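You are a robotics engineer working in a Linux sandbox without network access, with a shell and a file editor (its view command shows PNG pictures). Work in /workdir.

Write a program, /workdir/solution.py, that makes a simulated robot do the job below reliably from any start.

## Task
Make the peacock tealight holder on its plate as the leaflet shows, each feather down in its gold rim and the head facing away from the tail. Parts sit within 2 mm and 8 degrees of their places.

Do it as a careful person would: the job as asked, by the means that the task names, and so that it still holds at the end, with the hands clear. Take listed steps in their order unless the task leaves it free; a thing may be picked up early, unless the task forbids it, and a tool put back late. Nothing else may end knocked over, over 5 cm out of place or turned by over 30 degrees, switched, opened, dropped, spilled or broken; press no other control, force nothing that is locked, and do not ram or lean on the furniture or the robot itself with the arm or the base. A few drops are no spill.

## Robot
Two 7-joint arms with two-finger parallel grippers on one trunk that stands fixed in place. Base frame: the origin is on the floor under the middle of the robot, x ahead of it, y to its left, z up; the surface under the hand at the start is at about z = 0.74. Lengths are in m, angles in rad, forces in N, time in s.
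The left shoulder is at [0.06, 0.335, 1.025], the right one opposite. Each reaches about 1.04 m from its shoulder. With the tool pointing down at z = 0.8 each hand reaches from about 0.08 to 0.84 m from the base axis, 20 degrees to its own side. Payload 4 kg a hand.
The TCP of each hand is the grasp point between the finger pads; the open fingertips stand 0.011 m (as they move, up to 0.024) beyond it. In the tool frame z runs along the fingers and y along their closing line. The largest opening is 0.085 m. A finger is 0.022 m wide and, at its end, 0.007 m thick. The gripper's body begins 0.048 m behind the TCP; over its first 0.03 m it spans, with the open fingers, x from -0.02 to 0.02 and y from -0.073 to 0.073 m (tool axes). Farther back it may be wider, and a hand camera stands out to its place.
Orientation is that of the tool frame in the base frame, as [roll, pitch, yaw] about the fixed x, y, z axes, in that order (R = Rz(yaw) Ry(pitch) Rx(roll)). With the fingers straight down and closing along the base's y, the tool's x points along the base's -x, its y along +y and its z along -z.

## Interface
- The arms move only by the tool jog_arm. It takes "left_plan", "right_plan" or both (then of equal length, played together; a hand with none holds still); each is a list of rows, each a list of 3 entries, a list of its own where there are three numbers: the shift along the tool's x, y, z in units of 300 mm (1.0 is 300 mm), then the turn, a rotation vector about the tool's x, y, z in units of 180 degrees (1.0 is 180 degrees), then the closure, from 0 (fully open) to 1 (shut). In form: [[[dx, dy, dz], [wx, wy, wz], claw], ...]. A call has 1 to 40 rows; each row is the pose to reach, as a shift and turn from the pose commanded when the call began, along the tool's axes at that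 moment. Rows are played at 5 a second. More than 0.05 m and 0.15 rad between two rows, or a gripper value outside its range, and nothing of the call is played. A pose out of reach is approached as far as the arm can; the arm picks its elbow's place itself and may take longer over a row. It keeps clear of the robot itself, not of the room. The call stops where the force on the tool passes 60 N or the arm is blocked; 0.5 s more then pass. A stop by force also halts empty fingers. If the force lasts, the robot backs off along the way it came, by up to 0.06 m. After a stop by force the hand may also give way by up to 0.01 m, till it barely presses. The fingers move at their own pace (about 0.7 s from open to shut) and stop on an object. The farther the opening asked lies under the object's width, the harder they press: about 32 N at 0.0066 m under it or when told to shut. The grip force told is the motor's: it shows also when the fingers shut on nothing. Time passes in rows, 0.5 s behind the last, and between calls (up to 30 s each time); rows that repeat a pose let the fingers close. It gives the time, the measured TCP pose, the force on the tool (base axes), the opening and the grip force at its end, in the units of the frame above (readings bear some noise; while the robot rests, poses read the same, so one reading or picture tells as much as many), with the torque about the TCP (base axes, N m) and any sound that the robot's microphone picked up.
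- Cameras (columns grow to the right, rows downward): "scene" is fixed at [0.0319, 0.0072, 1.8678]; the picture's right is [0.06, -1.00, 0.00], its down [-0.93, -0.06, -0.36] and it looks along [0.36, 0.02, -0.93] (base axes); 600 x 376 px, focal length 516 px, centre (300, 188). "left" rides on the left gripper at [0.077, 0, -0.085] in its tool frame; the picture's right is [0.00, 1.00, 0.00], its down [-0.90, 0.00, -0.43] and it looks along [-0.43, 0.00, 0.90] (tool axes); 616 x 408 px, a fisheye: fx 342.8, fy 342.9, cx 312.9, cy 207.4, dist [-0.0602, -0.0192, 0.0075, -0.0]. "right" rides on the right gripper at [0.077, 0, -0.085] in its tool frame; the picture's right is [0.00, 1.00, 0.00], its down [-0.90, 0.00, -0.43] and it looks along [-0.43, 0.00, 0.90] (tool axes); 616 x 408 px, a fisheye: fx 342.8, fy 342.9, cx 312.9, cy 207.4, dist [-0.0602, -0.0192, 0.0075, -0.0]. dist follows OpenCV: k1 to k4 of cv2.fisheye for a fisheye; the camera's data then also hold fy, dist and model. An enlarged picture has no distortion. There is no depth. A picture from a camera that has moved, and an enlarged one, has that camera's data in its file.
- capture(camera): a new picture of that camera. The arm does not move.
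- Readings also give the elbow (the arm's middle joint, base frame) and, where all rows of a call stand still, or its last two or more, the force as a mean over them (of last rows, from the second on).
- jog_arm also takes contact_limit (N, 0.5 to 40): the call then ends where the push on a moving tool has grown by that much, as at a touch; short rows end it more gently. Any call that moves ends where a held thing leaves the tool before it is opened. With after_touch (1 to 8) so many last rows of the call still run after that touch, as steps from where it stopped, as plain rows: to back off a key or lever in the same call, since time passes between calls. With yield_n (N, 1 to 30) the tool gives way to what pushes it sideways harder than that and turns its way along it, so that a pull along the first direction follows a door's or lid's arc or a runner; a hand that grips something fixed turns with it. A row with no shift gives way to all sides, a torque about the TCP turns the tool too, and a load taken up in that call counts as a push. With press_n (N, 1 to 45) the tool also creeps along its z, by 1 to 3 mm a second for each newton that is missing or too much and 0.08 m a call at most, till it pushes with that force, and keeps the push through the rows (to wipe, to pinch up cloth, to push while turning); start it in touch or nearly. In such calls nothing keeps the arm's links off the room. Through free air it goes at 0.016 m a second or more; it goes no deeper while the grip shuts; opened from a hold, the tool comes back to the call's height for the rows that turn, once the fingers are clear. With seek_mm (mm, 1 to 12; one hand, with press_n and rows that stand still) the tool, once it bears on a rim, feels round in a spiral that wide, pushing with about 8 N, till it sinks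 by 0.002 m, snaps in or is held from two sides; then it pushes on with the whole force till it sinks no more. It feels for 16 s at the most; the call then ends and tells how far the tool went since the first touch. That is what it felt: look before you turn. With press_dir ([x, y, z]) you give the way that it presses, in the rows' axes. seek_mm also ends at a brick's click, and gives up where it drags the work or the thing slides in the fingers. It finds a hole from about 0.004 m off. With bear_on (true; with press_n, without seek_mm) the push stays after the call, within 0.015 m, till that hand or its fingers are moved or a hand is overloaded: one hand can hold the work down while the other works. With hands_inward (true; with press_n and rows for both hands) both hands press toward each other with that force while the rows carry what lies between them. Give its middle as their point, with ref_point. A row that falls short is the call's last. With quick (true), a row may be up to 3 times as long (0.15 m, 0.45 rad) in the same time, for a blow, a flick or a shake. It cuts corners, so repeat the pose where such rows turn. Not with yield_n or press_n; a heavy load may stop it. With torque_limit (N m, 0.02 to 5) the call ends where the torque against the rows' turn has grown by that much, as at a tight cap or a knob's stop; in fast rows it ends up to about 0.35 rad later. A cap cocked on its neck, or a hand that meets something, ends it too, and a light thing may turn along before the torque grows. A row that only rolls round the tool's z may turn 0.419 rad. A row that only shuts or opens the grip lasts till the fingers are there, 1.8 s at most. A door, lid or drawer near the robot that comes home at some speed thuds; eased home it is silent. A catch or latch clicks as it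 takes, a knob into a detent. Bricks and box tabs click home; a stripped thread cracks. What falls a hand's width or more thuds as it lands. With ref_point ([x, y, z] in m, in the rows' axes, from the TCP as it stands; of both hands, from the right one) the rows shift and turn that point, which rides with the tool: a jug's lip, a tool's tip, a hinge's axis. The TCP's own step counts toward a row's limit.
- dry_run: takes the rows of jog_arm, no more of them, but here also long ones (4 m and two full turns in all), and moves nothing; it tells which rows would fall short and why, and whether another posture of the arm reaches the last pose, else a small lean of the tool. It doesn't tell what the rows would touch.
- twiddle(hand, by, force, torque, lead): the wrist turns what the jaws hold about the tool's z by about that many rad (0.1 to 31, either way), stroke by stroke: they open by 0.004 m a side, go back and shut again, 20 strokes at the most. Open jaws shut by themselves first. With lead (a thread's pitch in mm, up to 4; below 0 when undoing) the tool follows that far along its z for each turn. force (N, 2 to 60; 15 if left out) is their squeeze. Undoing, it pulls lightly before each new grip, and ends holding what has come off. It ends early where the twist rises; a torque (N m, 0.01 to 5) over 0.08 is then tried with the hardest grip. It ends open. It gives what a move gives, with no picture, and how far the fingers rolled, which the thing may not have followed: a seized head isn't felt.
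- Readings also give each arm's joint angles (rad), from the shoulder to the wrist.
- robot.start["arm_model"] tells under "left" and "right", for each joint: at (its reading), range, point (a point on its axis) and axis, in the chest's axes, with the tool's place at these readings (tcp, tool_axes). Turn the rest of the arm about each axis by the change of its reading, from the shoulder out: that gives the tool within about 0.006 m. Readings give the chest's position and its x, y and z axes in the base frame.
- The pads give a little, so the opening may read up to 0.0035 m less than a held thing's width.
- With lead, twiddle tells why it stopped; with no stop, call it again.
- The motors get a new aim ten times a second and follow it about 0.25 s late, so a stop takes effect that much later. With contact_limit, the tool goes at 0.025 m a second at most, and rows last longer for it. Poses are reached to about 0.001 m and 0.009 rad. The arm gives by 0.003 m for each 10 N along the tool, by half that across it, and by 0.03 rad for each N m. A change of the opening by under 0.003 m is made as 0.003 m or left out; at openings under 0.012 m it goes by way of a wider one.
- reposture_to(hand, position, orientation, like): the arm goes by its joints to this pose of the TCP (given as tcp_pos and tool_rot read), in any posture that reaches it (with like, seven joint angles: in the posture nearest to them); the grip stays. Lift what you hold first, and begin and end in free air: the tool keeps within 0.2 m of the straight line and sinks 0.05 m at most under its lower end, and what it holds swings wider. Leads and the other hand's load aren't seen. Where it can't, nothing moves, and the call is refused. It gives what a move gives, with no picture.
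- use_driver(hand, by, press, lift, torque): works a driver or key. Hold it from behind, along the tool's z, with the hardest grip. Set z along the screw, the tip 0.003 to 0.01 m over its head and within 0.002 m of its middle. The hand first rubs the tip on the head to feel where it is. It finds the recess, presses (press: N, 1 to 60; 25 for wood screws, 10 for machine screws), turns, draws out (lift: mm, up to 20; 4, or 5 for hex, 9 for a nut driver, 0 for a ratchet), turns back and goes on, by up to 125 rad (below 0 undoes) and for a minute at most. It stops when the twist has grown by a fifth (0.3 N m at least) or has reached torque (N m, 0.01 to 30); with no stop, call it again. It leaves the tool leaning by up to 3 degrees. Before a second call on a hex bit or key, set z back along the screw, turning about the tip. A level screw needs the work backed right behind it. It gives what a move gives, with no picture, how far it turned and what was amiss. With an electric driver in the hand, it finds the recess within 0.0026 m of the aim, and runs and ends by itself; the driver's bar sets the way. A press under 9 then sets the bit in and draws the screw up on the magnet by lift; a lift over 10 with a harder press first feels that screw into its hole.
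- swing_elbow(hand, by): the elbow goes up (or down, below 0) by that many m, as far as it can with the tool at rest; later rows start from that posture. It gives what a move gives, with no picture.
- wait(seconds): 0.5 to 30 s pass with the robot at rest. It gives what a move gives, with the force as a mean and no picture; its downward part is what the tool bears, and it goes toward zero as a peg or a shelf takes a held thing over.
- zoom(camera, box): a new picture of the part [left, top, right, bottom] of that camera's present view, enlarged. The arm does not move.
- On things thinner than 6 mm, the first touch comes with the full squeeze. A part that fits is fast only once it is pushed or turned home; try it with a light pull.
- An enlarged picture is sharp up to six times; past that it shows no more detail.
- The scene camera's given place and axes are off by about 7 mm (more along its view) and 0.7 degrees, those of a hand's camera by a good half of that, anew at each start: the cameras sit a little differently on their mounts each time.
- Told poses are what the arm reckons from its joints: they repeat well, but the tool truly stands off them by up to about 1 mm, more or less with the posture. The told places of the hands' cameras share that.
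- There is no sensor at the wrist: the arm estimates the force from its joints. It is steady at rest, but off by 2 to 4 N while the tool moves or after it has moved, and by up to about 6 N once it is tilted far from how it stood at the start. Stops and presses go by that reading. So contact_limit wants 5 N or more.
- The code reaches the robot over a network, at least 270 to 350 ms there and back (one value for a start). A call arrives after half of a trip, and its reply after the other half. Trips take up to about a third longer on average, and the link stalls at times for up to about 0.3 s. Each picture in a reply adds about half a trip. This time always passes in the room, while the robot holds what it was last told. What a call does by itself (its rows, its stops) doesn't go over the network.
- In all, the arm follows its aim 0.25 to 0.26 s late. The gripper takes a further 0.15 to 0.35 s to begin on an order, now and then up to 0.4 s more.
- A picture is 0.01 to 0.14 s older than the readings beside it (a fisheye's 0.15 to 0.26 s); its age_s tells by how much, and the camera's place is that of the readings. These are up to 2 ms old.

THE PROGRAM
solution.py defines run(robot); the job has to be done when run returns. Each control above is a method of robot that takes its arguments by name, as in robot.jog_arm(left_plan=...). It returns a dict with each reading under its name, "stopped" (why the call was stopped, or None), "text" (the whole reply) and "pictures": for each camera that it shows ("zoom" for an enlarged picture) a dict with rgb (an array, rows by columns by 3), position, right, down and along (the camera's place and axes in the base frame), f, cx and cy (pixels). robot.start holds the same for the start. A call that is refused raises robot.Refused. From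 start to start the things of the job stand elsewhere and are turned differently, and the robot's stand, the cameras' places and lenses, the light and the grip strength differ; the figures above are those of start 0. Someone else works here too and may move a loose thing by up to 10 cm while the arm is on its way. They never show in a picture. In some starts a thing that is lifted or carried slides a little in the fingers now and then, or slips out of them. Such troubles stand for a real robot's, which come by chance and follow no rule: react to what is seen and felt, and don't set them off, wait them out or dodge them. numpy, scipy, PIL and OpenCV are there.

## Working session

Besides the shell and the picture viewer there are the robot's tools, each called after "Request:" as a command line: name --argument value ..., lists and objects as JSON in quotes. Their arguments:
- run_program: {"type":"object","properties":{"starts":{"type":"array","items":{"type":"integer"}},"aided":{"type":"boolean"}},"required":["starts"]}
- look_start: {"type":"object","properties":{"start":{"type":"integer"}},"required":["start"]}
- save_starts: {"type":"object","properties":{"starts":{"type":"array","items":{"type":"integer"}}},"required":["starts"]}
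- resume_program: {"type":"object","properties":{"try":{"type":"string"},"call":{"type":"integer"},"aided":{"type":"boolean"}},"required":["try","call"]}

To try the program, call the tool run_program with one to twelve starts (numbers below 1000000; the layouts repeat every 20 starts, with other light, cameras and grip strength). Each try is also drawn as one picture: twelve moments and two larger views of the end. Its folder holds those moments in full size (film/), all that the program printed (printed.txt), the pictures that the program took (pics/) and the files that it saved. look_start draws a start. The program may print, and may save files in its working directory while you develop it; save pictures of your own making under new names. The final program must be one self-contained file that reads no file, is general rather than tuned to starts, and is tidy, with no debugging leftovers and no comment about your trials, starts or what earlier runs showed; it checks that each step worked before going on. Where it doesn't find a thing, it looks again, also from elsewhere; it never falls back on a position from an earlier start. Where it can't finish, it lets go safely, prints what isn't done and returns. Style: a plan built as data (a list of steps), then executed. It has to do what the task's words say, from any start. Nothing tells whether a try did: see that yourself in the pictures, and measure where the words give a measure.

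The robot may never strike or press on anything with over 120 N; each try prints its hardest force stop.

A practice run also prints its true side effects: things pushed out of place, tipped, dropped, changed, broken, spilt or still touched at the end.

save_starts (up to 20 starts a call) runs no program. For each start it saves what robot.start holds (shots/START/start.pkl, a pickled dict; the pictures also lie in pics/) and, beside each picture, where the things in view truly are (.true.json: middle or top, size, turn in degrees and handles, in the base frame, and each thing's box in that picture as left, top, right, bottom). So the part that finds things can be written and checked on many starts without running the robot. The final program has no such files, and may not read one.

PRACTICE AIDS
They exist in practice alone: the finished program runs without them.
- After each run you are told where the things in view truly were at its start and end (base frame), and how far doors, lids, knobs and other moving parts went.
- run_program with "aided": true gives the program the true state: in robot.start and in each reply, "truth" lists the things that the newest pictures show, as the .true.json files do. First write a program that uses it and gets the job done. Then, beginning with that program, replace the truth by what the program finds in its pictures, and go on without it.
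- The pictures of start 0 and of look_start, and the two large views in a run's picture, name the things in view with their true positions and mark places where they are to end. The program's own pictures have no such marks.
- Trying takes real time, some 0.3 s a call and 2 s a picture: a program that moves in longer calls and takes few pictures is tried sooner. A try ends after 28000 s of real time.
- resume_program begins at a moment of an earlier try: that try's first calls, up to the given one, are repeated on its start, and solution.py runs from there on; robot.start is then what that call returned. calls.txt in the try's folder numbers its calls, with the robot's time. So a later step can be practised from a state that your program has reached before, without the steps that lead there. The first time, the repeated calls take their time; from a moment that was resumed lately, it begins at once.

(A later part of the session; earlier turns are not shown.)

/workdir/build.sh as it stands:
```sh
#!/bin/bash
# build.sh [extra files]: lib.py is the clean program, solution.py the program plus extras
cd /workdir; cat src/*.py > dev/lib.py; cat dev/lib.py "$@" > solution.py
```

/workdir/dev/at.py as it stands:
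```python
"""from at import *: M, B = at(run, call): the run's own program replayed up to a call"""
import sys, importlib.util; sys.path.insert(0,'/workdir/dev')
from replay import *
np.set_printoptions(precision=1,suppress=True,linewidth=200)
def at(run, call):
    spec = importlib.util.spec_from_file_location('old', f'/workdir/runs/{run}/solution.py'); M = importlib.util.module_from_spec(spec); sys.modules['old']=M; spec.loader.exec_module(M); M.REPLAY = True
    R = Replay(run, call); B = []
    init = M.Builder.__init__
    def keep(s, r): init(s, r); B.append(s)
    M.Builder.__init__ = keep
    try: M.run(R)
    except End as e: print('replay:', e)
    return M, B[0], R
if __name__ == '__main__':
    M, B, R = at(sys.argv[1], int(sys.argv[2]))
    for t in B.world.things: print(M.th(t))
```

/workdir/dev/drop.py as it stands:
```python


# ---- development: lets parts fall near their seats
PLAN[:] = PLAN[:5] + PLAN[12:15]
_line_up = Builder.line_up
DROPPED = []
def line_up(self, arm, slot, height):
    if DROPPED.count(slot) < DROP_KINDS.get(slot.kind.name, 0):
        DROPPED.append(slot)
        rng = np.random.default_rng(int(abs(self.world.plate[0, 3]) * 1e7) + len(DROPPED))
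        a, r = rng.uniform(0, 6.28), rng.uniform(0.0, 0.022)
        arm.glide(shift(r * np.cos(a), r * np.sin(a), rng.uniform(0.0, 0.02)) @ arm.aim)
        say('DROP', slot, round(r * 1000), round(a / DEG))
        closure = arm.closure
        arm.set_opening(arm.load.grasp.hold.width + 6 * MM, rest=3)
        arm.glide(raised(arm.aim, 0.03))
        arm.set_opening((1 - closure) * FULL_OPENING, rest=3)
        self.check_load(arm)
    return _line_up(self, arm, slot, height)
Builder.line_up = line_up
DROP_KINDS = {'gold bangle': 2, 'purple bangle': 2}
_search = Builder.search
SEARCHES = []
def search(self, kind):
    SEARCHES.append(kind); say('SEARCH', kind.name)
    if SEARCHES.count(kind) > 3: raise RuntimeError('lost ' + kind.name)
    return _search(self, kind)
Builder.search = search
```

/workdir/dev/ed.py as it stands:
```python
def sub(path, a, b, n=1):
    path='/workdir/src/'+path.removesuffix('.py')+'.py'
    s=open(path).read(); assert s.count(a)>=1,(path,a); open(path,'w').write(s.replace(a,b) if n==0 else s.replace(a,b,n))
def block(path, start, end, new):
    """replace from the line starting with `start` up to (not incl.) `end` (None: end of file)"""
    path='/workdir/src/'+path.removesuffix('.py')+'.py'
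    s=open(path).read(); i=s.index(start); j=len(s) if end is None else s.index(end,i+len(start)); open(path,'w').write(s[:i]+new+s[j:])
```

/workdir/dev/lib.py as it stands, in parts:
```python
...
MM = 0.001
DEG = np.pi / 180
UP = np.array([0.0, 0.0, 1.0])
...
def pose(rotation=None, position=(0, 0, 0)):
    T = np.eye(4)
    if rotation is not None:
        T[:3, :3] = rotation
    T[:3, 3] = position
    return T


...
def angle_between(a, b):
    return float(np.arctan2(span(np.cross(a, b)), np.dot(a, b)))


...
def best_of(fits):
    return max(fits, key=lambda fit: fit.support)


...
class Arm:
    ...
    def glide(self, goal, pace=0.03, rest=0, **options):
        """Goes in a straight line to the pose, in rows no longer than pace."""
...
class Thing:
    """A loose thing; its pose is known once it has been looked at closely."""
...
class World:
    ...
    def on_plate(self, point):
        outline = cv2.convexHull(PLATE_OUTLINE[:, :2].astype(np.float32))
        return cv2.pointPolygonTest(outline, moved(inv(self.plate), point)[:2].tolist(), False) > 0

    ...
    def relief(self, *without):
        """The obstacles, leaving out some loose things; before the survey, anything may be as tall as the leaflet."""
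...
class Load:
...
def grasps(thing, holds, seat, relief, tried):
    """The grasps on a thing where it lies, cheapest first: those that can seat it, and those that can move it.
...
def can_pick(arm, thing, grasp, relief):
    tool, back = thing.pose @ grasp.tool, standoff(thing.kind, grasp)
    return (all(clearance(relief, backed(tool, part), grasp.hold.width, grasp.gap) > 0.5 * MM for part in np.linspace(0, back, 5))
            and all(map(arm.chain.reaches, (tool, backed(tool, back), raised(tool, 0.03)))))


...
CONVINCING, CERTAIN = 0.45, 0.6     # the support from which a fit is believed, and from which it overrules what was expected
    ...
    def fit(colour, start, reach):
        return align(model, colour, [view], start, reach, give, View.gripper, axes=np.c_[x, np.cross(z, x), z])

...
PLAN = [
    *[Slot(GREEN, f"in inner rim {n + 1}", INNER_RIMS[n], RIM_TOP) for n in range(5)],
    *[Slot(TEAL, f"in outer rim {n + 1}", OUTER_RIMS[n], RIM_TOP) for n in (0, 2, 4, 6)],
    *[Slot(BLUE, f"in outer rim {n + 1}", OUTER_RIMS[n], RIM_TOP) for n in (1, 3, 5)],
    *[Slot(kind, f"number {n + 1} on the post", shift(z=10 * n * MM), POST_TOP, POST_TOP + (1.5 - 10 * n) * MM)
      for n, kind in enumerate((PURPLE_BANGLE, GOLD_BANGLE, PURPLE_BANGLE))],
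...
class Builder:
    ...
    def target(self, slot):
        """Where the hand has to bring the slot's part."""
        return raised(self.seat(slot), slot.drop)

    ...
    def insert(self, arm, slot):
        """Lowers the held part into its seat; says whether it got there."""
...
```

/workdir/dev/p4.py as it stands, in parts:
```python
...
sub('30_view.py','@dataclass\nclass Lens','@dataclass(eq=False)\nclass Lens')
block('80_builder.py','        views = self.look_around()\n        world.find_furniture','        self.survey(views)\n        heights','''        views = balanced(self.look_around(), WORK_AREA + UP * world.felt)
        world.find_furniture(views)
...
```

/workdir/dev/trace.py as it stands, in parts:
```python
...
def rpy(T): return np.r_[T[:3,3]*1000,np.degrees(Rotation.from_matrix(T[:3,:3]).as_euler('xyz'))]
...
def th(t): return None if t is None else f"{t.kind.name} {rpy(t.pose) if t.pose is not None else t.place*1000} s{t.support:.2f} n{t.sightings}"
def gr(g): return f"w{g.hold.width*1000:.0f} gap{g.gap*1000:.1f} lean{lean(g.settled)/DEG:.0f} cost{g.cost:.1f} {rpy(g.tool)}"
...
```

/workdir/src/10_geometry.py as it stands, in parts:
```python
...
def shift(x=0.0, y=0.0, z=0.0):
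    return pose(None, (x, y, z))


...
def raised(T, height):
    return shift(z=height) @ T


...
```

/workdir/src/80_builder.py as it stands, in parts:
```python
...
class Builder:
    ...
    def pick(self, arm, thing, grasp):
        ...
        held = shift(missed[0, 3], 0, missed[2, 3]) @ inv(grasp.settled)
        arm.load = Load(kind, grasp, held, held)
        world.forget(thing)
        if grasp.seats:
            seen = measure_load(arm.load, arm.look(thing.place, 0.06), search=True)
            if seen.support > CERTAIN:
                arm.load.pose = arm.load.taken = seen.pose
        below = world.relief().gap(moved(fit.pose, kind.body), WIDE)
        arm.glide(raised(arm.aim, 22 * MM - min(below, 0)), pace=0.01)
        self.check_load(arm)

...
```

View /tmp/o.png

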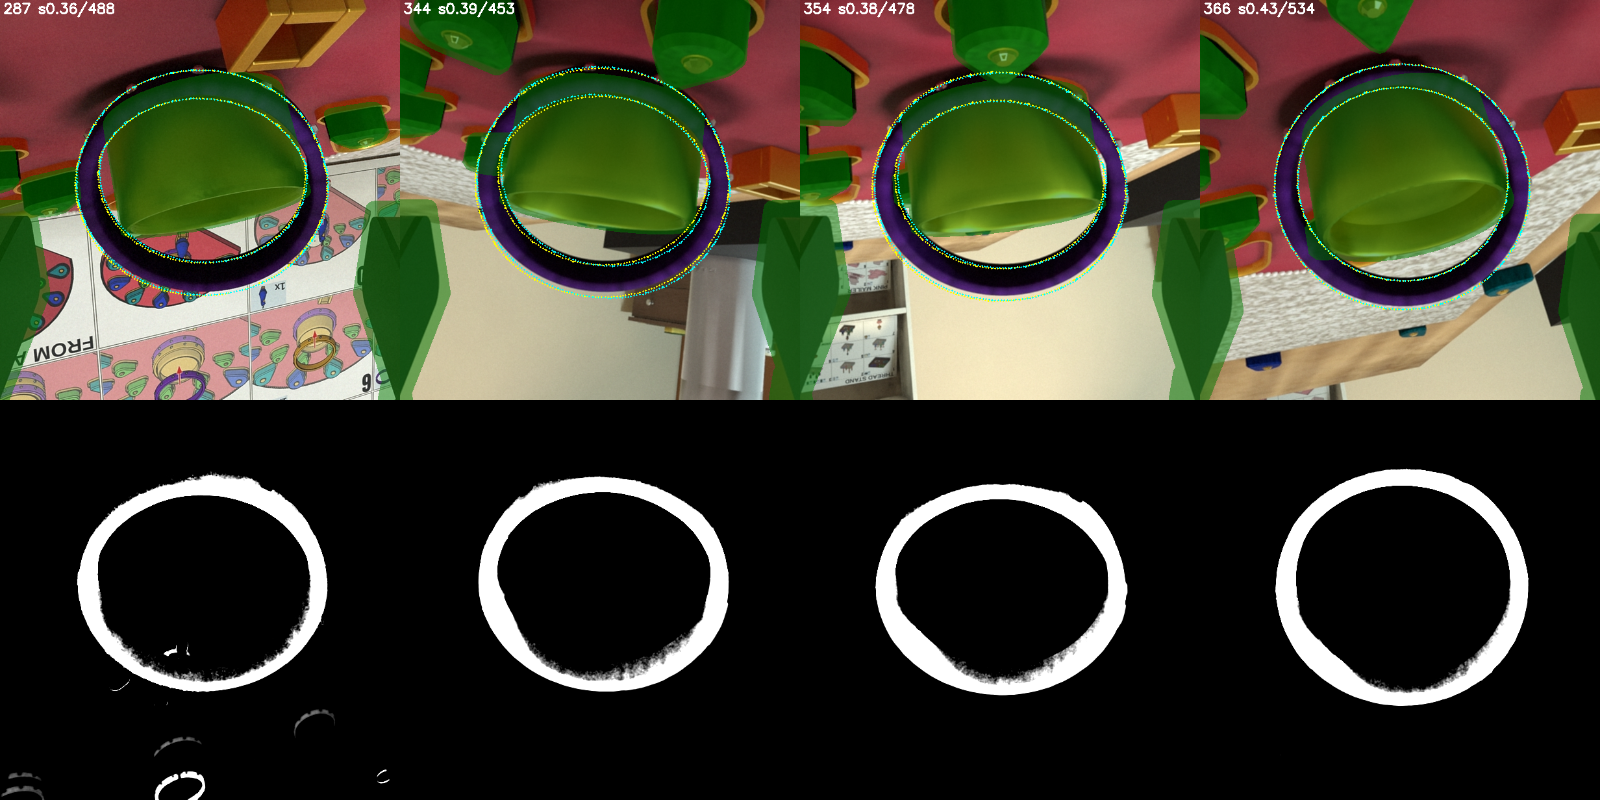

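```bash
cd /workdir/dev; cat > /tmp/e1.py <<'EOF'
from ed import *
block('65_examine.py', '    if colour == "shine" and fit.support < CERTAIN:', '        fit = best_of([fit] + ', '''    if (colour == "shine" or kind.is_ring) and fit.support < CERTAIN:     # tilted, a rim is dull and a wall in the shade
        colours = [kind.colour] * (colour == "shine") + ["any"] * (angle_between(start[:3, 2], UP) > 15 * DEG)
''')
EOF
PYTHONPATH=. python /tmp/e1.py; cd ..; ./build.sh dev/trace.py dev/drop.py; grep -n "def fit_part" -A16 src/65_examine.py; cd dev; cat > /tmp/a.py <<'EOF'
import sys, importlib.util; sys.path.insert(0,'/workdir/dev')
from at import *
import lib as N, time
M,B,R=at('035_start163',340)
thing=[t for t in B.world.things if t.kind.is_ring and t.pose is not None and B.world.on_plate(t.place)]
print([M.th(t) for t in thing])
EOF
sed -i 's/,340)/,341)/' /tmp/a.py; cat >> /tmp/a.py <<'EOF'
t=thing[0]
rel=B.world.relief(t)
nt=N.Thing(N.PURPLE_BANGLE,t.place,t.pose)
t0=time.time()
s,m=N.grasps(nt,N.BANGLE_WALL,B.target(M.PLAN[5]),rel,[])
print(len(s),len(m),time.time()-t0)
for g in m[:8]: print(M.gr(g), M.rpy(t.pose@g.tool), [N.can_pick(a,nt,g,rel) for a in B.arms])
EOF
python /tmp/a.py 2>&1 | tail -12
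```

```text
18:def fit_part(world, kind, views, start, reach, but=None, **options):
19-    """Aligns what can be seen of a part's outline."""
20-    model, colour = kind.outline
21-    blind = hidden_by(world, kind, start, but)
22-    if kind.form == "feather" and world.on_plate(start[:3, 3]):
23-        model = Sunk(model, world.plate[2, 3] + RIM_TOP + 1.5 * MM)
24-    elif colour == "any" and world.on_plate(start[:3, 3]):
25-        model, colour = kind.shape, kind.colour     # among the plate's many edges only its colour tells it
26-    fit = align(model, colour, views, start, reach, blind=blind, **options)
27-    if (colour == "shine" or kind.is_ring) and fit.support < CERTAIN:     # tilted, a rim is dull and a wall in the shade
28-        colours = [kind.colour] * (colour == "shine") + ["any"] * (angle_between(start[:3, 2], UP) > 15 * DEG)
29-        fit = best_of([fit] + [align(kind.shape, colour, views, start, reach, blind=blind, **options) for colour in colours])
30-    return fit
31-
32-
33-def fit_seated(world, slot, views, seat):
34-    """The best fit of a slot's part in its seat, or stuck anywhere on the way down to it."""
calls 341 sim 768 cpu 49 real 48
replay: end
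['purple bangle [483.3 -85.6 785.4  42.3  25.2   0.1] s0.86 n1']
0 568 1.6195182800292969
w7 gap4.0 lean0 cost-0.2 [ -13.8   23.9   27.3  180.     0.  -150. ] [ 486.2  -86.3  824.1  132.1   -3.6 -158.1] [False, True]
w7 gap4.0 lean0 cost-0.2 [-13.8  23.9  27.3 180.    0.   30. ] [ 486.2  -86.3  824.1 -132.1    3.6   21.9] [False, True]
w7 gap4.0 lean10 cost0.1 [ -16.8   22.2   26.9  180.   -10.  -135. ] [ 482.9  -87.3  824.1  133.     0.7 -140.7] [False, True]
w7 gap4.0 lean10 cost0.1 [-16.8  22.2  26.9 180.   10.   45. ] [ 482.9  -87.3  824.1 -133.    -0.7   39.3] [False, True]
w7 gap4.0 lean10 cost0.1 [ -17.1   22.    26.9  180.    10.  -150. ] [ 482.5  -87.5  824.1  132.1    3.1 -165.5] [False, True]
w7 gap4.0 lean10 cost0.1 [-17.1  22.   26.9 180.  -10.   30. ] [ 482.5  -87.5  824.1 -132.1   -3.1   14.5] [False, True]
w7 gap4.0 lean0 cost1.1 [ -17.4   21.6   27.3 -180.     0.  -135. ] [ 482.3  -87.9  824.2  132.4    7.5 -148. ] [False, True]
w7 gap4.0 lean0 cost1.1 [-17.4  21.6  27.3 180.    0.   45. ] [ 482.3  -87.9  824.2 -132.4   -7.5   32. ] [False, True]
```

Request:
run_program --starts '[163,157,164,167]' --aided true

```text
start 163: the program ran to its end; ended at 1018 s after 487 calls; force stops 0; side effects: none; picture: runs/036_start163/film.png
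truly, at the start (base frame, m): peacock plate middle [0.513, -0.075, 0.772], turned -90.0 degrees; purple silk bangle middle [0.382, -0.299, 0.756], turned 28.0 degrees; gold silk bangle middle [0.374, -0.408, 0.756], turned 33.0 degrees; purple silk bangle middle [0.495, -0.365, 0.756], turned -90.0 degrees; candle cup middle [0.48, -0.282, 0.761], turned -123.0 degrees; tealight middle [0.652, -0.355, 0.755], turned -32.0 degrees; peacock head middle [0.546, -0.459, 0.78], turned 104.0 degrees; large teal feather middle [0.617, 0.123, 0.757], turned 0.0 degrees; large blue feather middle [0.553, 0.166, 0.757], turned -79.0 degrees; large teal feather middle [0.376, 0.3, 0.746], turned -51.0 degrees; large blue feather middle [0.376, -0.1, 0.757], turned 87.0 degrees; large teal feather middle [0.586, 0.311, 0.746], turned -13.0 degrees; large blue feather middle [0.505, 0.319, 0.746], turned 134.0 degrees; large teal feather middle [0.352, 0.146, 0.757], turned 48.0 degrees; small green feather middle [0.322, 0.019, 0.746], turned -102.0 degrees; small green feather middle [0.415, 0.169, 0.757], turned -107.0 degrees
truly, at the end (base frame, m): peacock plate middle [0.454, 0.008, 0.772], turned -92.0 degrees; purple silk bangle middle [0.435, 0.009, 0.768], turned -50.0 degrees; gold silk bangle middle [0.435, 0.009, 0.778], turned 31.0 degrees; purple silk bangle middle [0.436, 0.009, 0.788], turned -92.0 degrees; candle cup middle [0.48, -0.282, 0.761], turned -123.0 degrees; tealight middle [0.652, -0.355, 0.755], turned -32.0 degrees; peacock head middle [0.546, -0.459, 0.78], turned 104.0 degrees; large teal feather middle [0.617, 0.123, 0.757], turned 0.0 degrees; large blue feather middle [0.553, 0.166, 0.757], turned -79.0 degrees; large teal feather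 middle [0.376, 0.3, 0.746], turned -51.0 degrees; large blue feather middle [0.376, -0.1, 0.757], turned 87.0 degrees; large teal feather middle [0.586, 0.311, 0.746], turned -13.0 degrees; large blue feather middle [0.505, 0.319, 0.746], turned 134.0 degrees; large teal feather middle [0.352, 0.146, 0.757], turned 48.0 degrees; small green feather middle [0.453, 0.069, 0.769], turned 74.0 degrees; small green feather middle [0.45, -0.052, 0.769], turned -78.0 degrees
purple bangle number 1 on the post: the purple bangle slipped out of the fingers
purple bangle number 1 on the post: the purple bangle slipped out of the fingers
gold bangle number 2 on the post: the gold bangle slipped out of the fingers
purple bangle number 3 on the post: the purple bangle slipped out of the fingers
purple bangle number 3 on the post: the purple bangle slipped out of the fingers
The peacock tealight holder is finished.
calls 487 sim 1018 cpu 70 real 778

start 157: the program ran to its end; ended at 1316 s after 677 calls; force stops 0; side effects: none; picture: runs/036_start157/film.png
truly, at the start (base frame, m): peacock plate middle [0.463, -0.125, 0.772], turned -90.0 degrees; purple silk bangle middle [0.306, -0.33, 0.756], turned -7.0 degrees; gold silk bangle middle [0.325, -0.449, 0.756], turned -87.0 degrees; purple silk bangle middle [0.445, -0.415, 0.756], turned -90.0 degrees; candle cup middle [0.424, -0.34, 0.761], turned -34.0 degrees; tealight middle [0.545, -0.315, 0.759], turned -90.0 degrees; peacock head middle [0.496, -0.498, 0.78], turned 75.0 degrees; large teal feather middle [0.635, 0.128, 0.746], turned -42.0 degrees; large blue feather middle [0.578, 0.096, 0.757], turned 89.0 degrees; large teal feather middle [0.43, 0.192, 0.757], turned 172.0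 degrees; large blue feather middle [0.552, 0.227, 0.755], turned 90.0 degrees; large teal feather middle [0.427, 0.269, 0.746], turned 0.0 degrees; large blue feather middle [0.33, 0.22, 0.757], turned -34.0 degrees; large teal feather middle [0.59, 0.196, 0.757], turned 86.0 degrees; small green feather middle [0.453, 0.031, 0.757], turned -80.0 degrees; small green feather middle [0.329, 0.023, 0.757], turned -174.0 degrees
truly, at the end (base frame, m): peacock plate middle [0.454, -0.145, 0.772], turned -86.0 degrees; purple silk bangle middle [0.436, -0.147, 0.768], turned 1.0 degrees; gold silk bangle middle [0.436, -0.147, 0.778], turned -72.0 degrees; purple silk bangle middle [0.436, -0.146, 0.788], turned -81.0 degrees; candle cup middle [0.424, -0.34, 0.761], turned -34.0 degrees; tealight middle [0.545, -0.315, 0.759], turned -90.0 degrees; peacock head middle [0.496, -0.498, 0.78], turned 75.0 degrees; large teal feather middle [0.635, 0.128, 0.746], turned -42.0 degrees; large blue feather middle [0.578, 0.096, 0.757], turned 89.0 degrees; large teal feather middle [0.43, 0.192, 0.757], turned 172.0 degrees; large blue feather middle [0.551, 0.228, 0.755], turned 88.0 degrees; large teal feather middle [0.427, 0.269, 0.746], turned 0.0 degrees; large blue feather middle [0.33, 0.22, 0.757], turned -34.0 degrees; large teal feather middle [0.59, 0.196, 0.757], turned 86.0 degrees; small green feather middle [0.488, -0.181, 0.769], turned -34.0 degrees; small green feather middle [0.456, -0.205, 0.769], turned -72.0 degrees
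purple bangle number 1 on the post: the purple bangle slipped out of the fingers
purple bangle number 1 on the post: the purple bangle slipped out of the fingers
gold bangle number 2 on the post: the gold bangle slipped out of the fingers
gold bangle number 2 on the post: the gold bangle slipped out of the fingers
purple bangle number 3 on the post: the purple bangle slipped out of the fingers
purple bangle number 3 on the post: the purple bangle slipped out of the fingers
The peacock tealight holder is finished.
calls 677 sim 1316 cpu 96 real 982

start 164: the program ran to its end; ended at 1289 s after 636 calls; force stops 0; side effects: none; picture: runs/036_start164/film.png
truly, at the start (base frame, m): peacock plate middle [0.463, -0.075, 0.772], turned -90.0 degrees; purple silk bangle middle [0.293, -0.157, 0.754], turned -177.0 degrees; gold silk bangle middle [0.296, -0.061, 0.756], turned -180.0 degrees; purple silk bangle middle [0.438, -0.471, 0.745], turned 114.0 degrees; candle cup middle [0.434, -0.286, 0.761], turned 87.0 degrees; tealight middle [0.525, -0.284, 0.759], turned -126.0 degrees; peacock head middle [0.537, -0.441, 0.78], turned -135.0 degrees; large teal feather middle [0.668, 0.169, 0.746], turned 137.0 degrees; large blue feather middle [0.544, 0.165, 0.757], turned 12.0 degrees; large teal feather middle [0.355, 0.289, 0.749], turned 168.0 degrees; large blue feather middle [0.454, 0.08, 0.757], turned 16.0 degrees; large teal feather middle [0.483, 0.288, 0.75], turned -43.0 degrees; large blue feather middle [0.404, 0.267, 0.757], turned 169.0 degrees; large teal feather middle [0.31, 0.082, 0.757], turned 3.0 degrees; small green feather middle [0.285, 0.196, 0.746], turned 53.0 degrees; small green feather middle [0.332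, 0.166, 0.757], turned 19.0 degrees
truly, at the end (base frame, m): peacock plate middle [0.467, -0.095, 0.772], turned -88.0 degrees; purple silk bangle middle [0.449, -0.096, 0.768], turned -176.0 degrees; gold silk bangle middle [0.45, -0.096, 0.778], turned 171.0 degrees; purple silk bangle middle [0.45, -0.096, 0.788], turned 162.0 degrees; candle cup middle [0.434, -0.286, 0.761], turned 87.0 degrees; tealight middle [0.525, -0.284, 0.759], turned -126.0 degrees; peacock head middle [0.537, -0.441, 0.78], turned -135.0 degrees; large teal feather middle [0.668, 0.169, 0.746], turned 137.0 degrees; large blue feather middle [0.544, 0.165, 0.757], turned 12.0 degrees; large teal feather middle [0.355, 0.289, 0.749], turned 168.0 degrees; large blue feather middle [0.454, 0.08, 0.757], turned 16.0 degrees; large teal feather middle [0.483, 0.288, 0.75], turned -42.0 degrees; large blue feather middle [0.404, 0.267, 0.757], turned 169.0 degrees; large teal feather middle [0.31, 0.082, 0.757], turned 3.0 degrees; small green feather middle [0.497, -0.055, 0.769], turned 41.0 degrees; small green feather middle [0.5, -0.131, 0.769], turned -35.0 degrees
purple bangle number 1 on the post: the purple bangle slipped out of the fingers
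purple bangle number 1 on the post: the purple bangle slipped out of the fingers
gold bangle number 2 on the post: the gold bangle slipped out of the fingers
gold bangle number 2 on the post: the gold bangle slipped out of the fingers
purple bangle number 3 on the post: the purple bangle slipped out of the fingers
purple bangle number 3 on the post: the purple bangle slipped out of the fingers
The peacock tealight holder is finished.
calls 636 sim 1288 cpu 91 real 955

start 167: the program ran to its end; ended at 1517 s after 793 calls; force stops 0; side effects: none; picture: runs/036_start167/film.png
truly, at the start (base frame, m): peacock plate middle [0.513, -0.025, 0.772], turned -90.0 degrees; purple silk bangle middle [0.357, -0.02, 0.756], turned 89.0 degrees; gold silk bangle middle [0.379, -0.374, 0.756], turned 48.0 degrees; purple silk bangle middle [0.53, -0.294, 0.756], turned 5.0 degrees; candle cup middle [0.359, -0.234, 0.761], turned 101.0 degrees; tealight middle [0.627, -0.223, 0.759], turned -38.0 degrees; peacock head middle [0.574, -0.388, 0.78], turned 14.0 degrees; large teal feather middle [0.577, 0.141, 0.757], turned -161.0 degrees; large blue feather middle [0.638, 0.157, 0.757], turned -99.0 degrees; large teal feather middle [0.512, 0.317, 0.757], turned -65.0 degrees; large blue feather middle [0.338, 0.061, 0.752], turned -34.0 degrees; large teal feather middle [0.578, 0.319, 0.757], turned 155.0 degrees; large blue feather middle [0.441, 0.252, 0.757], turned -153.0 degrees; large teal feather middle [0.332, 0.115, 0.757], turned -179.0 degrees; small green feather middle [0.403, 0.143, 0.757], turned -10.0 degrees; small green feather middle [0.491, 0.213, 0.757], turned 20.0 degrees
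truly, at the end (base frame, m): peacock plate middle [0.523, -0.006, 0.772], turned -93.0 degrees; purple silk bangle middle [0.506, -0.004, 0.768], turned 139.0 degrees; gold silk bangle middle [0.505, -0.004, 0.778], turned 52.0 degrees; purple silk bangle middle [0.505, -0.004, 0.788], turned 39.0 degrees; candle cup middle [0.359, -0.234, 0.761], turned 101.0 degrees; tealight middle [0.627, -0.223, 0.759], turned -38.0 degrees; peacock head middle [0.574, -0.388, 0.78], turned 14.0 degrees; large teal feather middle [0.577, 0.141, 0.757], turned -161.0 degrees; large blue feather middle [0.638, 0.157, 0.757], turned -99.0 degrees; large teal feather middle [0.512, 0.317, 0.757], turned -66.0 degrees; large blue feather middle [0.337, 0.061, 0.752], turned -37.0 degrees; large teal feather middle [0.578, 0.319, 0.757], turned 155.0 degrees; large blue feather middle [0.441, 0.252, 0.757], turned -153.0 degrees; large teal feather middle [0.332, 0.115, 0.757], turned -179.0 degrees; small green feather middle [0.517, -0.065, 0.769], turned -81.0 degrees; small green feather middle [0.552, -0.046, 0.769], turned -42.0 degrees
small green feather in inner rim 1: the small green feather is no longer where it was
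small green feather in inner rim 3: the small green feather has moved in the fingers
small green feather in inner rim 3: the small green feather slipped out of the fingers
small green feather in inner rim 4: the small green feather has moved in the fingers
purple bangle number 1 on the post: the purple bangle slipped out of the fingers
purple bangle number 1 on the post: the purple bangle slipped out of the fingers
gold bangle number 2 on the post: the gold bangle slipped out of the fingers
gold bangle number 2 on the post: no grasp was found for the gold bangle
purple bangle number 3 on the post: the purple bangle slipped out of the fingers
purple bangle number 3 on the post: the purple bangle slipped out of the fingers
The peacock tealight holder is finished.
calls 793 sim 1517 cpu 104 real 1137
```

```bash
cd /workdir/dev; python w10.py 036_start163 036_start157 036_start164 036_start167 2>&1 | sed 's/tool \[.*|/|/; s/load \[.*|/|/; s/cost.* |/|/' | cut -c1-120 | grep -v "seat w62.*-[0-9]* $" | head -150
```

```text
== 036_start163
264 DROP 1  4 353 | post [440.   1.] -90 
267 TROUBLE slipped out of fingers | post [440.   1.] -90 off10 z788 t45
272  right move w7 gap4.0 lean10 | post [440.   1.] -90 off10 z788 t45
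280 pick opening 4.4 F 23.7 | post [431.   5.] -91 off21 z842 t42
302 pick opening 54.3 F 3.3 | post [431.   5.] -91 
304 DROP 1  19 177 | post [431.   5.] -91 off10 z836 t0
307 TROUBLE slipped out of fingers | post [431.   5.] -91 off14 z788 t46
319  right move w7 gap4.0 lean10 | post [431.   5.] -91 off14 z788 t46
327 pick opening 4.4 F 23.9 | post [437.   7.] -91 off22 z841 t43
347 pick opening 54.3 F 1.8 | post [437.   7.] -91 
375 pick opening 54.3 F 2.6 | post [437.   7.] -91 
378 DROP 2  6 160 | post [437.   7.] -91 
381 TROUBLE slipped out of fingers | post [437.   7.] -91 off3 z789 t23
391 nudge [436. 5.8 785.1 -1.5 -23.6 2. ] s0.90 n1  | post [437.   7.] -91 
410 pick opening 54.9 F 2.8 | post [437.   7.] -91 
413 DROP 3  5 302 | post [437.   7.] -91 off5 z842 t0
416 TROUBLE slipped out of fingers | post [437.   7.] -91 off16 z788 t45
426  right move w7 gap4.0 lean0 | post [437.   7.] -91 off16 z788 t45
434 pick opening 3.9 F 23.3 | post [437.   9.] -92 off20 z847 t34
454 pick opening 54.3 F 1.9 | post [437.   9.] -92 
457 DROP 3  1 262 | post [437.   9.] -92 
460 TROUBLE slipped out of fingers | post [437.   9.] -92 off3 z793 t11
470 nudge [436.3 4.9 789.1 11.1 -0.4 -6.3] s0.89 n1  | post [437.   9.] -92 
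== 036_start157
282 DROP 1  15 68 | post [ 446. -125.] -90 off17 z836 t0
285 TROUBLE slipped out of fingers | post [ 446. -125.] -90 off19 z788 t45
290  left move w7 gap4.0 lean0 | post [ 446. -125.] -90 off19 z788 t45
298 pick opening 3.8 F 34.1 | post [ 443. -128.] -89 off25 z823 t44
320 pick opening 54.1 F 3.8 | post [ 443. -128.] -89 
323 DROP 1  3 32 | post [ 443. -128.] -89 off5 z828 t0
326 TROUBLE slipped out of fingers | post [ 443. -128.] -89 off8 z789 t42
331  left move w7 gap4.0 lean0 | post [ 443. -128.] -89 off8 z789 t42
339 pick opening 3.8 F 33.8 | post [ 434. -138.] -88 off23 z840 t39
360 pick opening 54.1 F 3.2 | post [ 434. -138.] -88 
383 nudge [ 434.5 -139.3 783.7 13.9 -12.1 -3.5] s0.95 n1  | post [ 434. -138.] -88 
403 pick opening 54.1 F 3.5 | post [ 434. -138.] -88 
406 DROP 2  18 270 | post [ 434. -138.] -88 off20 z830 t0
409 TROUBLE slipped out of fingers | post [ 434. -138.] -88 off20 z787 t43
419  right move w7 gap4.0 lean10 | post [ 434. -138.] -88 off20 z787 t43
427 pick opening 3.8 F 34.1 | post [ 434. -135.] -89 off24 z818 t41
450 pick opening 54.1 F 2.4 | post [ 434. -135.] -89 
452 DROP 2  5 115 | post [ 434. -135.] -89 
455 TROUBLE slipped out of fingers | post [ 434. -135.] -89 off6 z791 t27
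466 nudge [ 432.2 -132.6 786.3 -25.5 -11.3 8.5] s0.92 n1  | post [ 434. -135.] -89 off6 z791 t27
478 nudge [ 431.6 -132.8 786.8 -23.7 -15.8 2.5] s0.82 n1  | post [ 434. -135.] -89 off6 z791 t27
490 nudge [ 431.4 -132.4 786.8 -24.1 -15.6 6.6] s0.88 n1  | post [ 434. -135.] -89 off14 z790 t37
495  right move w7 gap4.0 lean0 | post [ 434. -135.] -89 off14 z790 t37
503 pick opening 3.5 F 33.7 | post [ 438. -142.] -87 off22 z839 t35
523 pick opening 54.1 F 3.7 | post [ 438. -142.] -87 
555 pick opening 54.1 F 2.0 | post [ 438. -142.] -87 
558 DROP 3  14 161 | post [ 438. -142.] -87 off15 z835 t0
561 TROUBLE slipped out of fingers | post [ 438. -142.] -87 off17 z788 t46
566  right move w7 gap4.0 lean0 | post [ 438. -142.] -87 off17 z788 t46
574 pick opening 3.8 F 33.7 | post [ 445. -145.] -87 off26 z841 t43
595 pick opening 54.4 F 3.4 | post [ 445. -145.] -87 
598 DROP 3  14 350 | post [ 445. -145.] -87 off6 z828 t0
601 TROUBLE slipped out of fingers | post [ 445. -145.] -87 off8 z794 t17
611 nudge [ 451.3 -143.8 788.7 -3.1 16.9 -6.2] s0.92 n1  | post [ 445. -145.] -87 off17 z788 t43
621  right move w7 gap4.0 lean10 | post [ 445. -145.] -87 off17 z788 t43
629 pick opening 3.8 F 33.8 | post [ 437. -146.] -86 off26 z838 t40
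650 pick opening 54.4 F 2.9 | post [ 437. -146.] -86 
== 036_start164
255 DROP 1  7 82 | post [446. -75.] -90 off5 z827 t1
258 TROUBLE slipped out of fingers | post [446. -75.] -90 off11 z788 t46
263  left move w7 gap4.0 lean0 | post [446. -75.] -90 off11 z788 t46
271 pick opening 3.7 F 30.8 | post [444. -84.] -89 off21 z842 t42
292 pick opening 53.9 F 2.1 | post [444. -84.] -89 
295 DROP 1  2 103 | post [444. -84.] -89 off10 z827 t0
298 TROUBLE slipped out of fingers | post [444. -84.] -89 off11 z788 t47
310  left move w7 gap4.0 lean0 | post [444. -84.] -89 off11 z788 t47
318 pick opening 3.7 F 30.7 | post [443. -94.] -88 off22 z842 t44
339 pick opening 53.9 F 2.3 | post [443. -94.] -88 
366 nudge [443.3 -92.6 784.9 10.7 -11.5 10. ] s0.97 n1  | post [443. -94.] -88 
385 pick opening 54.2 F 3.7 | post [443. -94.] -88 
388 DROP 2  19 277 | post [443. -94.] -88 off19 z833 t2
391 TROUBLE slipped out of fingers | post [443. -94.] -88 off20 z788 t45
401  right move w7 gap4.0 lean10 | post [443. -94.] -88 off20 z788 t45
411 pick opening 4.0 F 31.7 | post [443. -92.] -88 off23 z822 t42
434 pick opening 54.2 F 2.8 | post [443. -92.] -88 
436 DROP 2  13 163 | post [443. -92.] -88 off13 z828 t0
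439 TROUBLE slipped out of fingers | post [443. -92.] -88 off15 z788 t46
444  right move w7 gap4.0 lean0 | post [443. -92.] -88 off15 z788 t46
452 pick opening 4.0 F 31.0 | post [448. -92.] -88 off22 z842 t42
473 pick opening 54.2 F 3.0 | post [448. -92.] -88 
500 nudge [446.9 -90.9 784.5 -7.3 -16.8 6.7] s0.89 n1  | post [448. -92.] -88 
519 pick opening 54.2 F 2.9 | post [448. -92.] -88 
522 DROP 3  10 102 | post [448. -92.] -88 off11 z833 t0
525 TROUBLE slipped out of fingers | post [448. -92.] -88 off17 z788 t44
530  right move w7 gap4.0 lean10 | post [448. -92.] -88 off17 z788 t44
538 pick opening 4.0 F 30.3 | post [450. -96.] -88 off23 z834 t41
560 pick opening 54.2 F 2.8 | post [450. -96.] -88 
562 DROP 3  21 123 | post [450. -96.] -88 off25 z838 t0
565 TROUBLE slipped out of fingers | post [450. -96.] -88 off28 z786 t40
575  right move w7 gap4.0 lean20 | post [450. -96.] -88 off28 z786 t40
584 pick opening 4.3 F 31.0 | post [450. -96.] -88 off29 z820 t45
607 pick opening 53.9 F 3.5 | post [450. -96.] -88 
== 036_start167
370 DROP 1  0 117 | post [494. -25.] -90 
373 TROUBLE slipped out of fingers | post [494. -25.] -90 off4 z790 t27
384 nudge [495.6 -25.5 785.4 22.5 15.6 1.1] s0.92 n1  | post [496. -25.] -90 off3 z789 t26
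395 nudge [495.2 -25.7 784.3 24.1 9.1 4.7] s0.89 n1  | post [496. -25.] -90 off4 z789 t28
407 nudge [494.6 -25.8 784.8 27.3 -2. 8.5] s0.93 n1  | post [496. -25.] -90 off2 z789 t21
413  right move w7 gap4.0 lean0 | post [496. -25.] -90 off2 z789 t21
420 pick opening 4.4 F 31.3 | post [497. -17.] -91 off11 z834 t15
440 pick opening 54.4 F 2.8 | post [497. -17.] -91 
443 DROP 1  5 172 | post [497. -17.] -91 off10 z833 t0
446 TROUBLE slipped out of fingers | post [497. -17.] -91 off12 z788 t47
451  left move w7 gap4.0 lean10 | post [497. -17.] -91 off12 z788 t47
461 pick opening 4.0 F 30.7 | post [504. -11.] -92 off21 z843 t44
483 pick opening 54.4 F 3.2 | post [504. -11.] -92 
544 pick opening 54.4 F 2.9 | post [504. -11.] -92 
587 nudge [503.9 -11.3 783.9 17.5 -0.8 -0.9] s0.88 n1  | post [505. -11.] -92 
609 pick opening 54.4 F 2.9 | post [505. -11.] -92 
612 DROP 2  0 144 | post [505. -11.] -92 
615 TROUBLE slipped out of fingers | post [505. -11.] -92 off5 z791 t28
626 nudge [506.2 -11.7 786.6 9. 27.2 -4.3] s0.84 n1  | post [505. -11.] -92 off3 z790 t25
638 nudge [504.9 -10.7 785.7 6.3 24.6 0.8] s0.83 n1  | post [505. -11.] -92 off2 z789 t19
648 nudge [503.9 -10.7 783.9 -0.2 18.6 -3.4] s0.87 n1  | post [505. -11.] -92 off1 z786 t12
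653 TROUBLE no grasp was found for bangle | post [505. -11.] -92 off1 z786 t12
662 nudge [503.9 -10.3 781.4 11.9 0.5 -1.7] s0.78 n1  | post [505. -11.] -92 
680 pick opening 54.4 F 3.5 | post [505. -11.] -92 
683 DROP 3  18 222 | post [505. -11.] -92 off19 z830 t0
686 TROUBLE slipped out of fingers | post [505. -11.] -92 off19 z787 t43
696  left move w7 gap4.0 lean0 | post [505. -11.] -92 off19 z787 t43
705 pick opening 4.0 F 31.3 | post [509.  -7.] -93 off26 z831 t41
726 pick opening 54.0 F 2.4 | post [509.  -7.] -93 
728 DROP 3  13 304 | post [509.  -7.] -93 off11 z832 t0
731 TROUBLE slipped out of fingers | post [509.  -7.] -93 off17 z788 t43
741  right move w7 gap4.0 lean0 | post [509.  -7.] -93 off17 z788 t43
751 pick opening 4.0 F 31.1 | post [506.  -5.] -93 off24 z846 t31
771 pick opening 54.0 F 2.3 | post [506.  -5.] -93 
```

```bash
cd /workdir/dev; cat > /tmp/e1.py <<'EOF'
from ed import *
sub('80_builder.py', '''        arm.glide(raised(arm.aim, 22 * MM - min(below, 0)), pace=0.01)
''', '''        way = UP + fit.pose[:3, 2] * kind.is_ring       # a leaning bangle is drawn away from what it leans on
        arm.glide(shift(*way / way[2] * (22 * MM - min(below, 0))) @ arm.aim, pace=0.01)
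''')
EOF
PYTHONPATH=. python /tmp/e1.py; cd ..; ./build.sh dev/trace.py dev/drop.py; grep -n "def shift" -A3 src/10_geometry.py
```

```text
11:def shift(x=0.0, y=0.0, z=0.0):
12-    return pose(None, (x, y, z))
13-
14-
```

Request:
run_program --starts '[163,168]' --aided true

```text
start 163: the program ran to its end; ended at 1258 s after 629 calls; force stops 0; side effects: none; picture: runs/037_start163/film.png
truly, at the start (base frame, m): peacock plate middle [0.513, -0.075, 0.772], turned -90.0 degrees; purple silk bangle middle [0.382, -0.299, 0.756], turned 28.0 degrees; gold silk bangle middle [0.374, -0.408, 0.756], turned 33.0 degrees; purple silk bangle middle [0.495, -0.365, 0.756], turned -90.0 degrees; candle cup middle [0.48, -0.282, 0.761], turned -123.0 degrees; tealight middle [0.652, -0.355, 0.755], turned -32.0 degrees; peacock head middle [0.546, -0.459, 0.78], turned 104.0 degrees; large teal feather middle [0.617, 0.123, 0.757], turned 0.0 degrees; large blue feather middle [0.553, 0.166, 0.757], turned -79.0 degrees; large teal feather middle [0.376, 0.3, 0.746], turned -51.0 degrees; large blue feather middle [0.376, -0.1, 0.757], turned 87.0 degrees; large teal feather middle [0.586, 0.311, 0.746], turned -13.0 degrees; large blue feather middle [0.505, 0.319, 0.746], turned 134.0 degrees; large teal feather middle [0.352, 0.146, 0.757], turned 48.0 degrees; small green feather middle [0.322, 0.019, 0.746], turned -102.0 degrees; small green feather middle [0.415, 0.169, 0.757], turned -107.0 degrees
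truly, at the end (base frame, m): peacock plate middle [0.505, -0.062, 0.772], turned -92.0 degrees; purple silk bangle middle [0.486, -0.061, 0.768], turned 21.0 degrees; gold silk bangle middle [0.486, -0.061, 0.778], turned 36.0 degrees; purple silk bangle middle [0.487, -0.061, 0.788], turned -44.0 degrees; candle cup middle [0.48, -0.282, 0.761], turned -123.0 degrees; tealight middle [0.652, -0.355, 0.755], turned -32.0 degrees; peacock head middle [0.546, -0.459, 0.78], turned 104.0 degrees; large teal feather middle [0.617, 0.123, 0.757], turned 0.0 degrees; large blue feather middle [0.553, 0.166, 0.757], turned -79.0 degrees; large teal feather middle [0.376, 0.3, 0.746], turned -51.0 degrees; large blue feather middle [0.376, -0.1, 0.757], turned 87.0 degrees; large teal feather middle [0.586, 0.311, 0.746], turned -13.0 degrees; large blue feather middle [0.505, 0.319, 0.746], turned 134.0 degrees; large teal feather middle [0.352, 0.146, 0.757], turned 48.0 degrees; small green feather middle [0.504, -0.002, 0.769], turned 73.0 degrees; small green feather middle [0.535, -0.101, 0.769], turned -40.0 degrees
small green feather in inner rim 2: the side with the gem could not be told
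purple bangle number 1 on the post: the purple bangle slipped out of the fingers
purple bangle number 1 on the post: the purple bangle slipped out of the fingers
gold bangle number 2 on the post: the gold bangle slipped out of the fingers
gold bangle number 2 on the post: the gold bangle slipped out of the fingers
purple bangle number 3 on the post: the purple bangle slipped out of the fingers
purple bangle number 3 on the post: the purple bangle slipped out of the fingers
The peacock tealight holder is finished.
calls 629 sim 1258 cpu 98 real 831

start 168: the program ran to its end; ended at 1019 s after 520 calls; force stops 0; side effects: none; picture: runs/037_start168/film.png
truly, at the start (base frame, m): peacock plate middle [0.513, -0.125, 0.772], turned -90.0 degrees; purple silk bangle middle [0.339, -0.321, 0.753], turned 95.0 degrees; gold silk bangle middle [0.425, -0.397, 0.756], turned 97.0 degrees; purple silk bangle middle [0.536, -0.402, 0.756], turned -94.0 degrees; candle cup middle [0.473, -0.316, 0.761], turned -137.0 degrees; tealight middle [0.68, -0.395, 0.748], turned -7.0 degrees; peacock head middle [0.528, -0.484, 0.78], turned 108.0 degrees; large teal feather middle [0.637, 0.028, 0.757], turned -171.0 degrees; large blue feather middle [0.609, 0.135, 0.757], turned 179.0 degrees; large teal feather middle [0.559, 0.166, 0.757], turned -75.0 degrees; large blue feather middle [0.36, -0.146, 0.757], turned -107.0 degrees; large teal feather middle [0.537, 0.234, 0.75], turned -163.0 degrees; large blue feather middle [0.387, 0.269, 0.746], turned -165.0 degrees; large teal feather middle [0.421, 0.08, 0.757], turned -24.0 degrees; small green feather middle [0.523, 0.086, 0.757], turned -11.0 degrees; small green feather middle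 [0.463, 0.101, 0.757], turned -81.0 degrees
truly, at the end (base frame, m): peacock plate middle [0.513, -0.125, 0.772], turned -90.0 degrees; purple silk bangle middle [0.495, -0.126, 0.768], turned 67.0 degrees; gold silk bangle middle [0.495, -0.126, 0.778], turned -170.0 degrees; purple silk bangle middle [0.496, -0.125, 0.788], turned -90.0 degrees; candle cup middle [0.473, -0.316, 0.761], turned -137.0 degrees; tealight middle [0.68, -0.395, 0.748], turned -7.0 degrees; peacock head middle [0.528, -0.484, 0.78], turned 108.0 degrees; large teal feather middle [0.637, 0.028, 0.757], turned -172.0 degrees; large blue feather middle [0.609, 0.135, 0.757], turned 179.0 degrees; large teal feather middle [0.56, 0.166, 0.757], turned -76.0 degrees; large blue feather middle [0.36, -0.146, 0.757], turned -107.0 degrees; large teal feather middle [0.536, 0.235, 0.75], turned -161.0 degrees; large blue feather middle [0.387, 0.269, 0.746], turned -165.0 degrees; large teal feather middle [0.421, 0.08, 0.757], turned -24.0 degrees; small green feather middle [0.51, -0.185, 0.769], turned -77.0 degrees; small green feather middle [0.544, -0.164, 0.769], turned -38.0 degrees
purple bangle number 1 on the post: the purple bangle slipped out of the fingers
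purple bangle number 1 on the post: the purple bangle slipped out of the fingers
gold bangle number 2 on the post: the gold bangle slipped out of the fingers
gold bangle number 2 on the post: the gold bangle slipped out of the fingers
purple bangle number 3 on the post: the purple bangle slipped out of the fingers
The peacock tealight holder is finished.
calls 520 sim 1019 cpu 77 real 692
```

```bash
cd /workdir/dev; python w10.py 037_start163 037_start168 2>&1 | sed 's/tool \[.*|/|/; s/load \[.*|/|/; s/cost.* |/|/' | cut -c1-120 | grep -B1 "pick opening [34]\.\|==" | grep -v "^--"; cd ..; ./build.sh dev/trace.py
```

```text
== 037_start163
265  right move w7 gap4.0 lean0 | post [496. -75.] -90 off16 z788 t46
273 pick opening 3.9 F 23.5 | post [494. -73.] -90 off43 z842 t44
305  right move w7 gap4.0 lean0 | post [494. -73.] -90 off8 z789 t40
313 pick opening 4.4 F 23.7 | post [486. -69.] -91 off36 z841 t36
398  left move w7 gap4.0 lean0 | post [486. -69.] -91 off21 z787 t44
407 pick opening 3.9 F 23.7 | post [486. -69.] -91 off36 z822 t43
439  left move w7 gap4.0 lean0 | post [486. -69.] -91 off9 z791 t30
447 pick opening 4.4 F 23.7 | post [488. -62.] -92 off29 z836 t27
530  left move w7 gap4.0 lean10 | post [488. -62.] -92 off18 z787 t43
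540 pick opening 4.4 F 23.4 | post [489. -61.] -92 off38 z831 t40
577  left move w7 gap4.0 lean10 | post [489. -61.] -92 off16 z788 t44
585 pick opening 3.9 F 23.1 | post [488. -61.] -92 off42 z842 t42
606 pick opening 54.3 F 2.2 | post [488. -61.] -92 
== 037_start168
251  right move w7 gap4.0 lean0 | post [ 496. -125.] -90 off20 z788 t45
261 pick opening 4.1 F 16.4 | post [ 496. -125.] -90 off33 z818 t45
300  right move w7 gap4.0 lean0 | post [ 496. -125.] -90 off22 z787 t42
308 pick opening 4.3 F 17.2 | post [ 496. -125.] -90 off37 z821 t28
366  right move w7 gap4.0 lean0 | post [ 496. -125.] -90 off17 z788 t45
374 pick opening 4.1 F 16.6 | post [ 496. -125.] -90 off41 z846 t29
410  right move w7 gap4.0 lean0 | post [ 496. -125.] -90 off21 z787 t43
418 pick opening 4.1 F 16.6 | post [ 496. -125.] -90 off39 z825 t32
```

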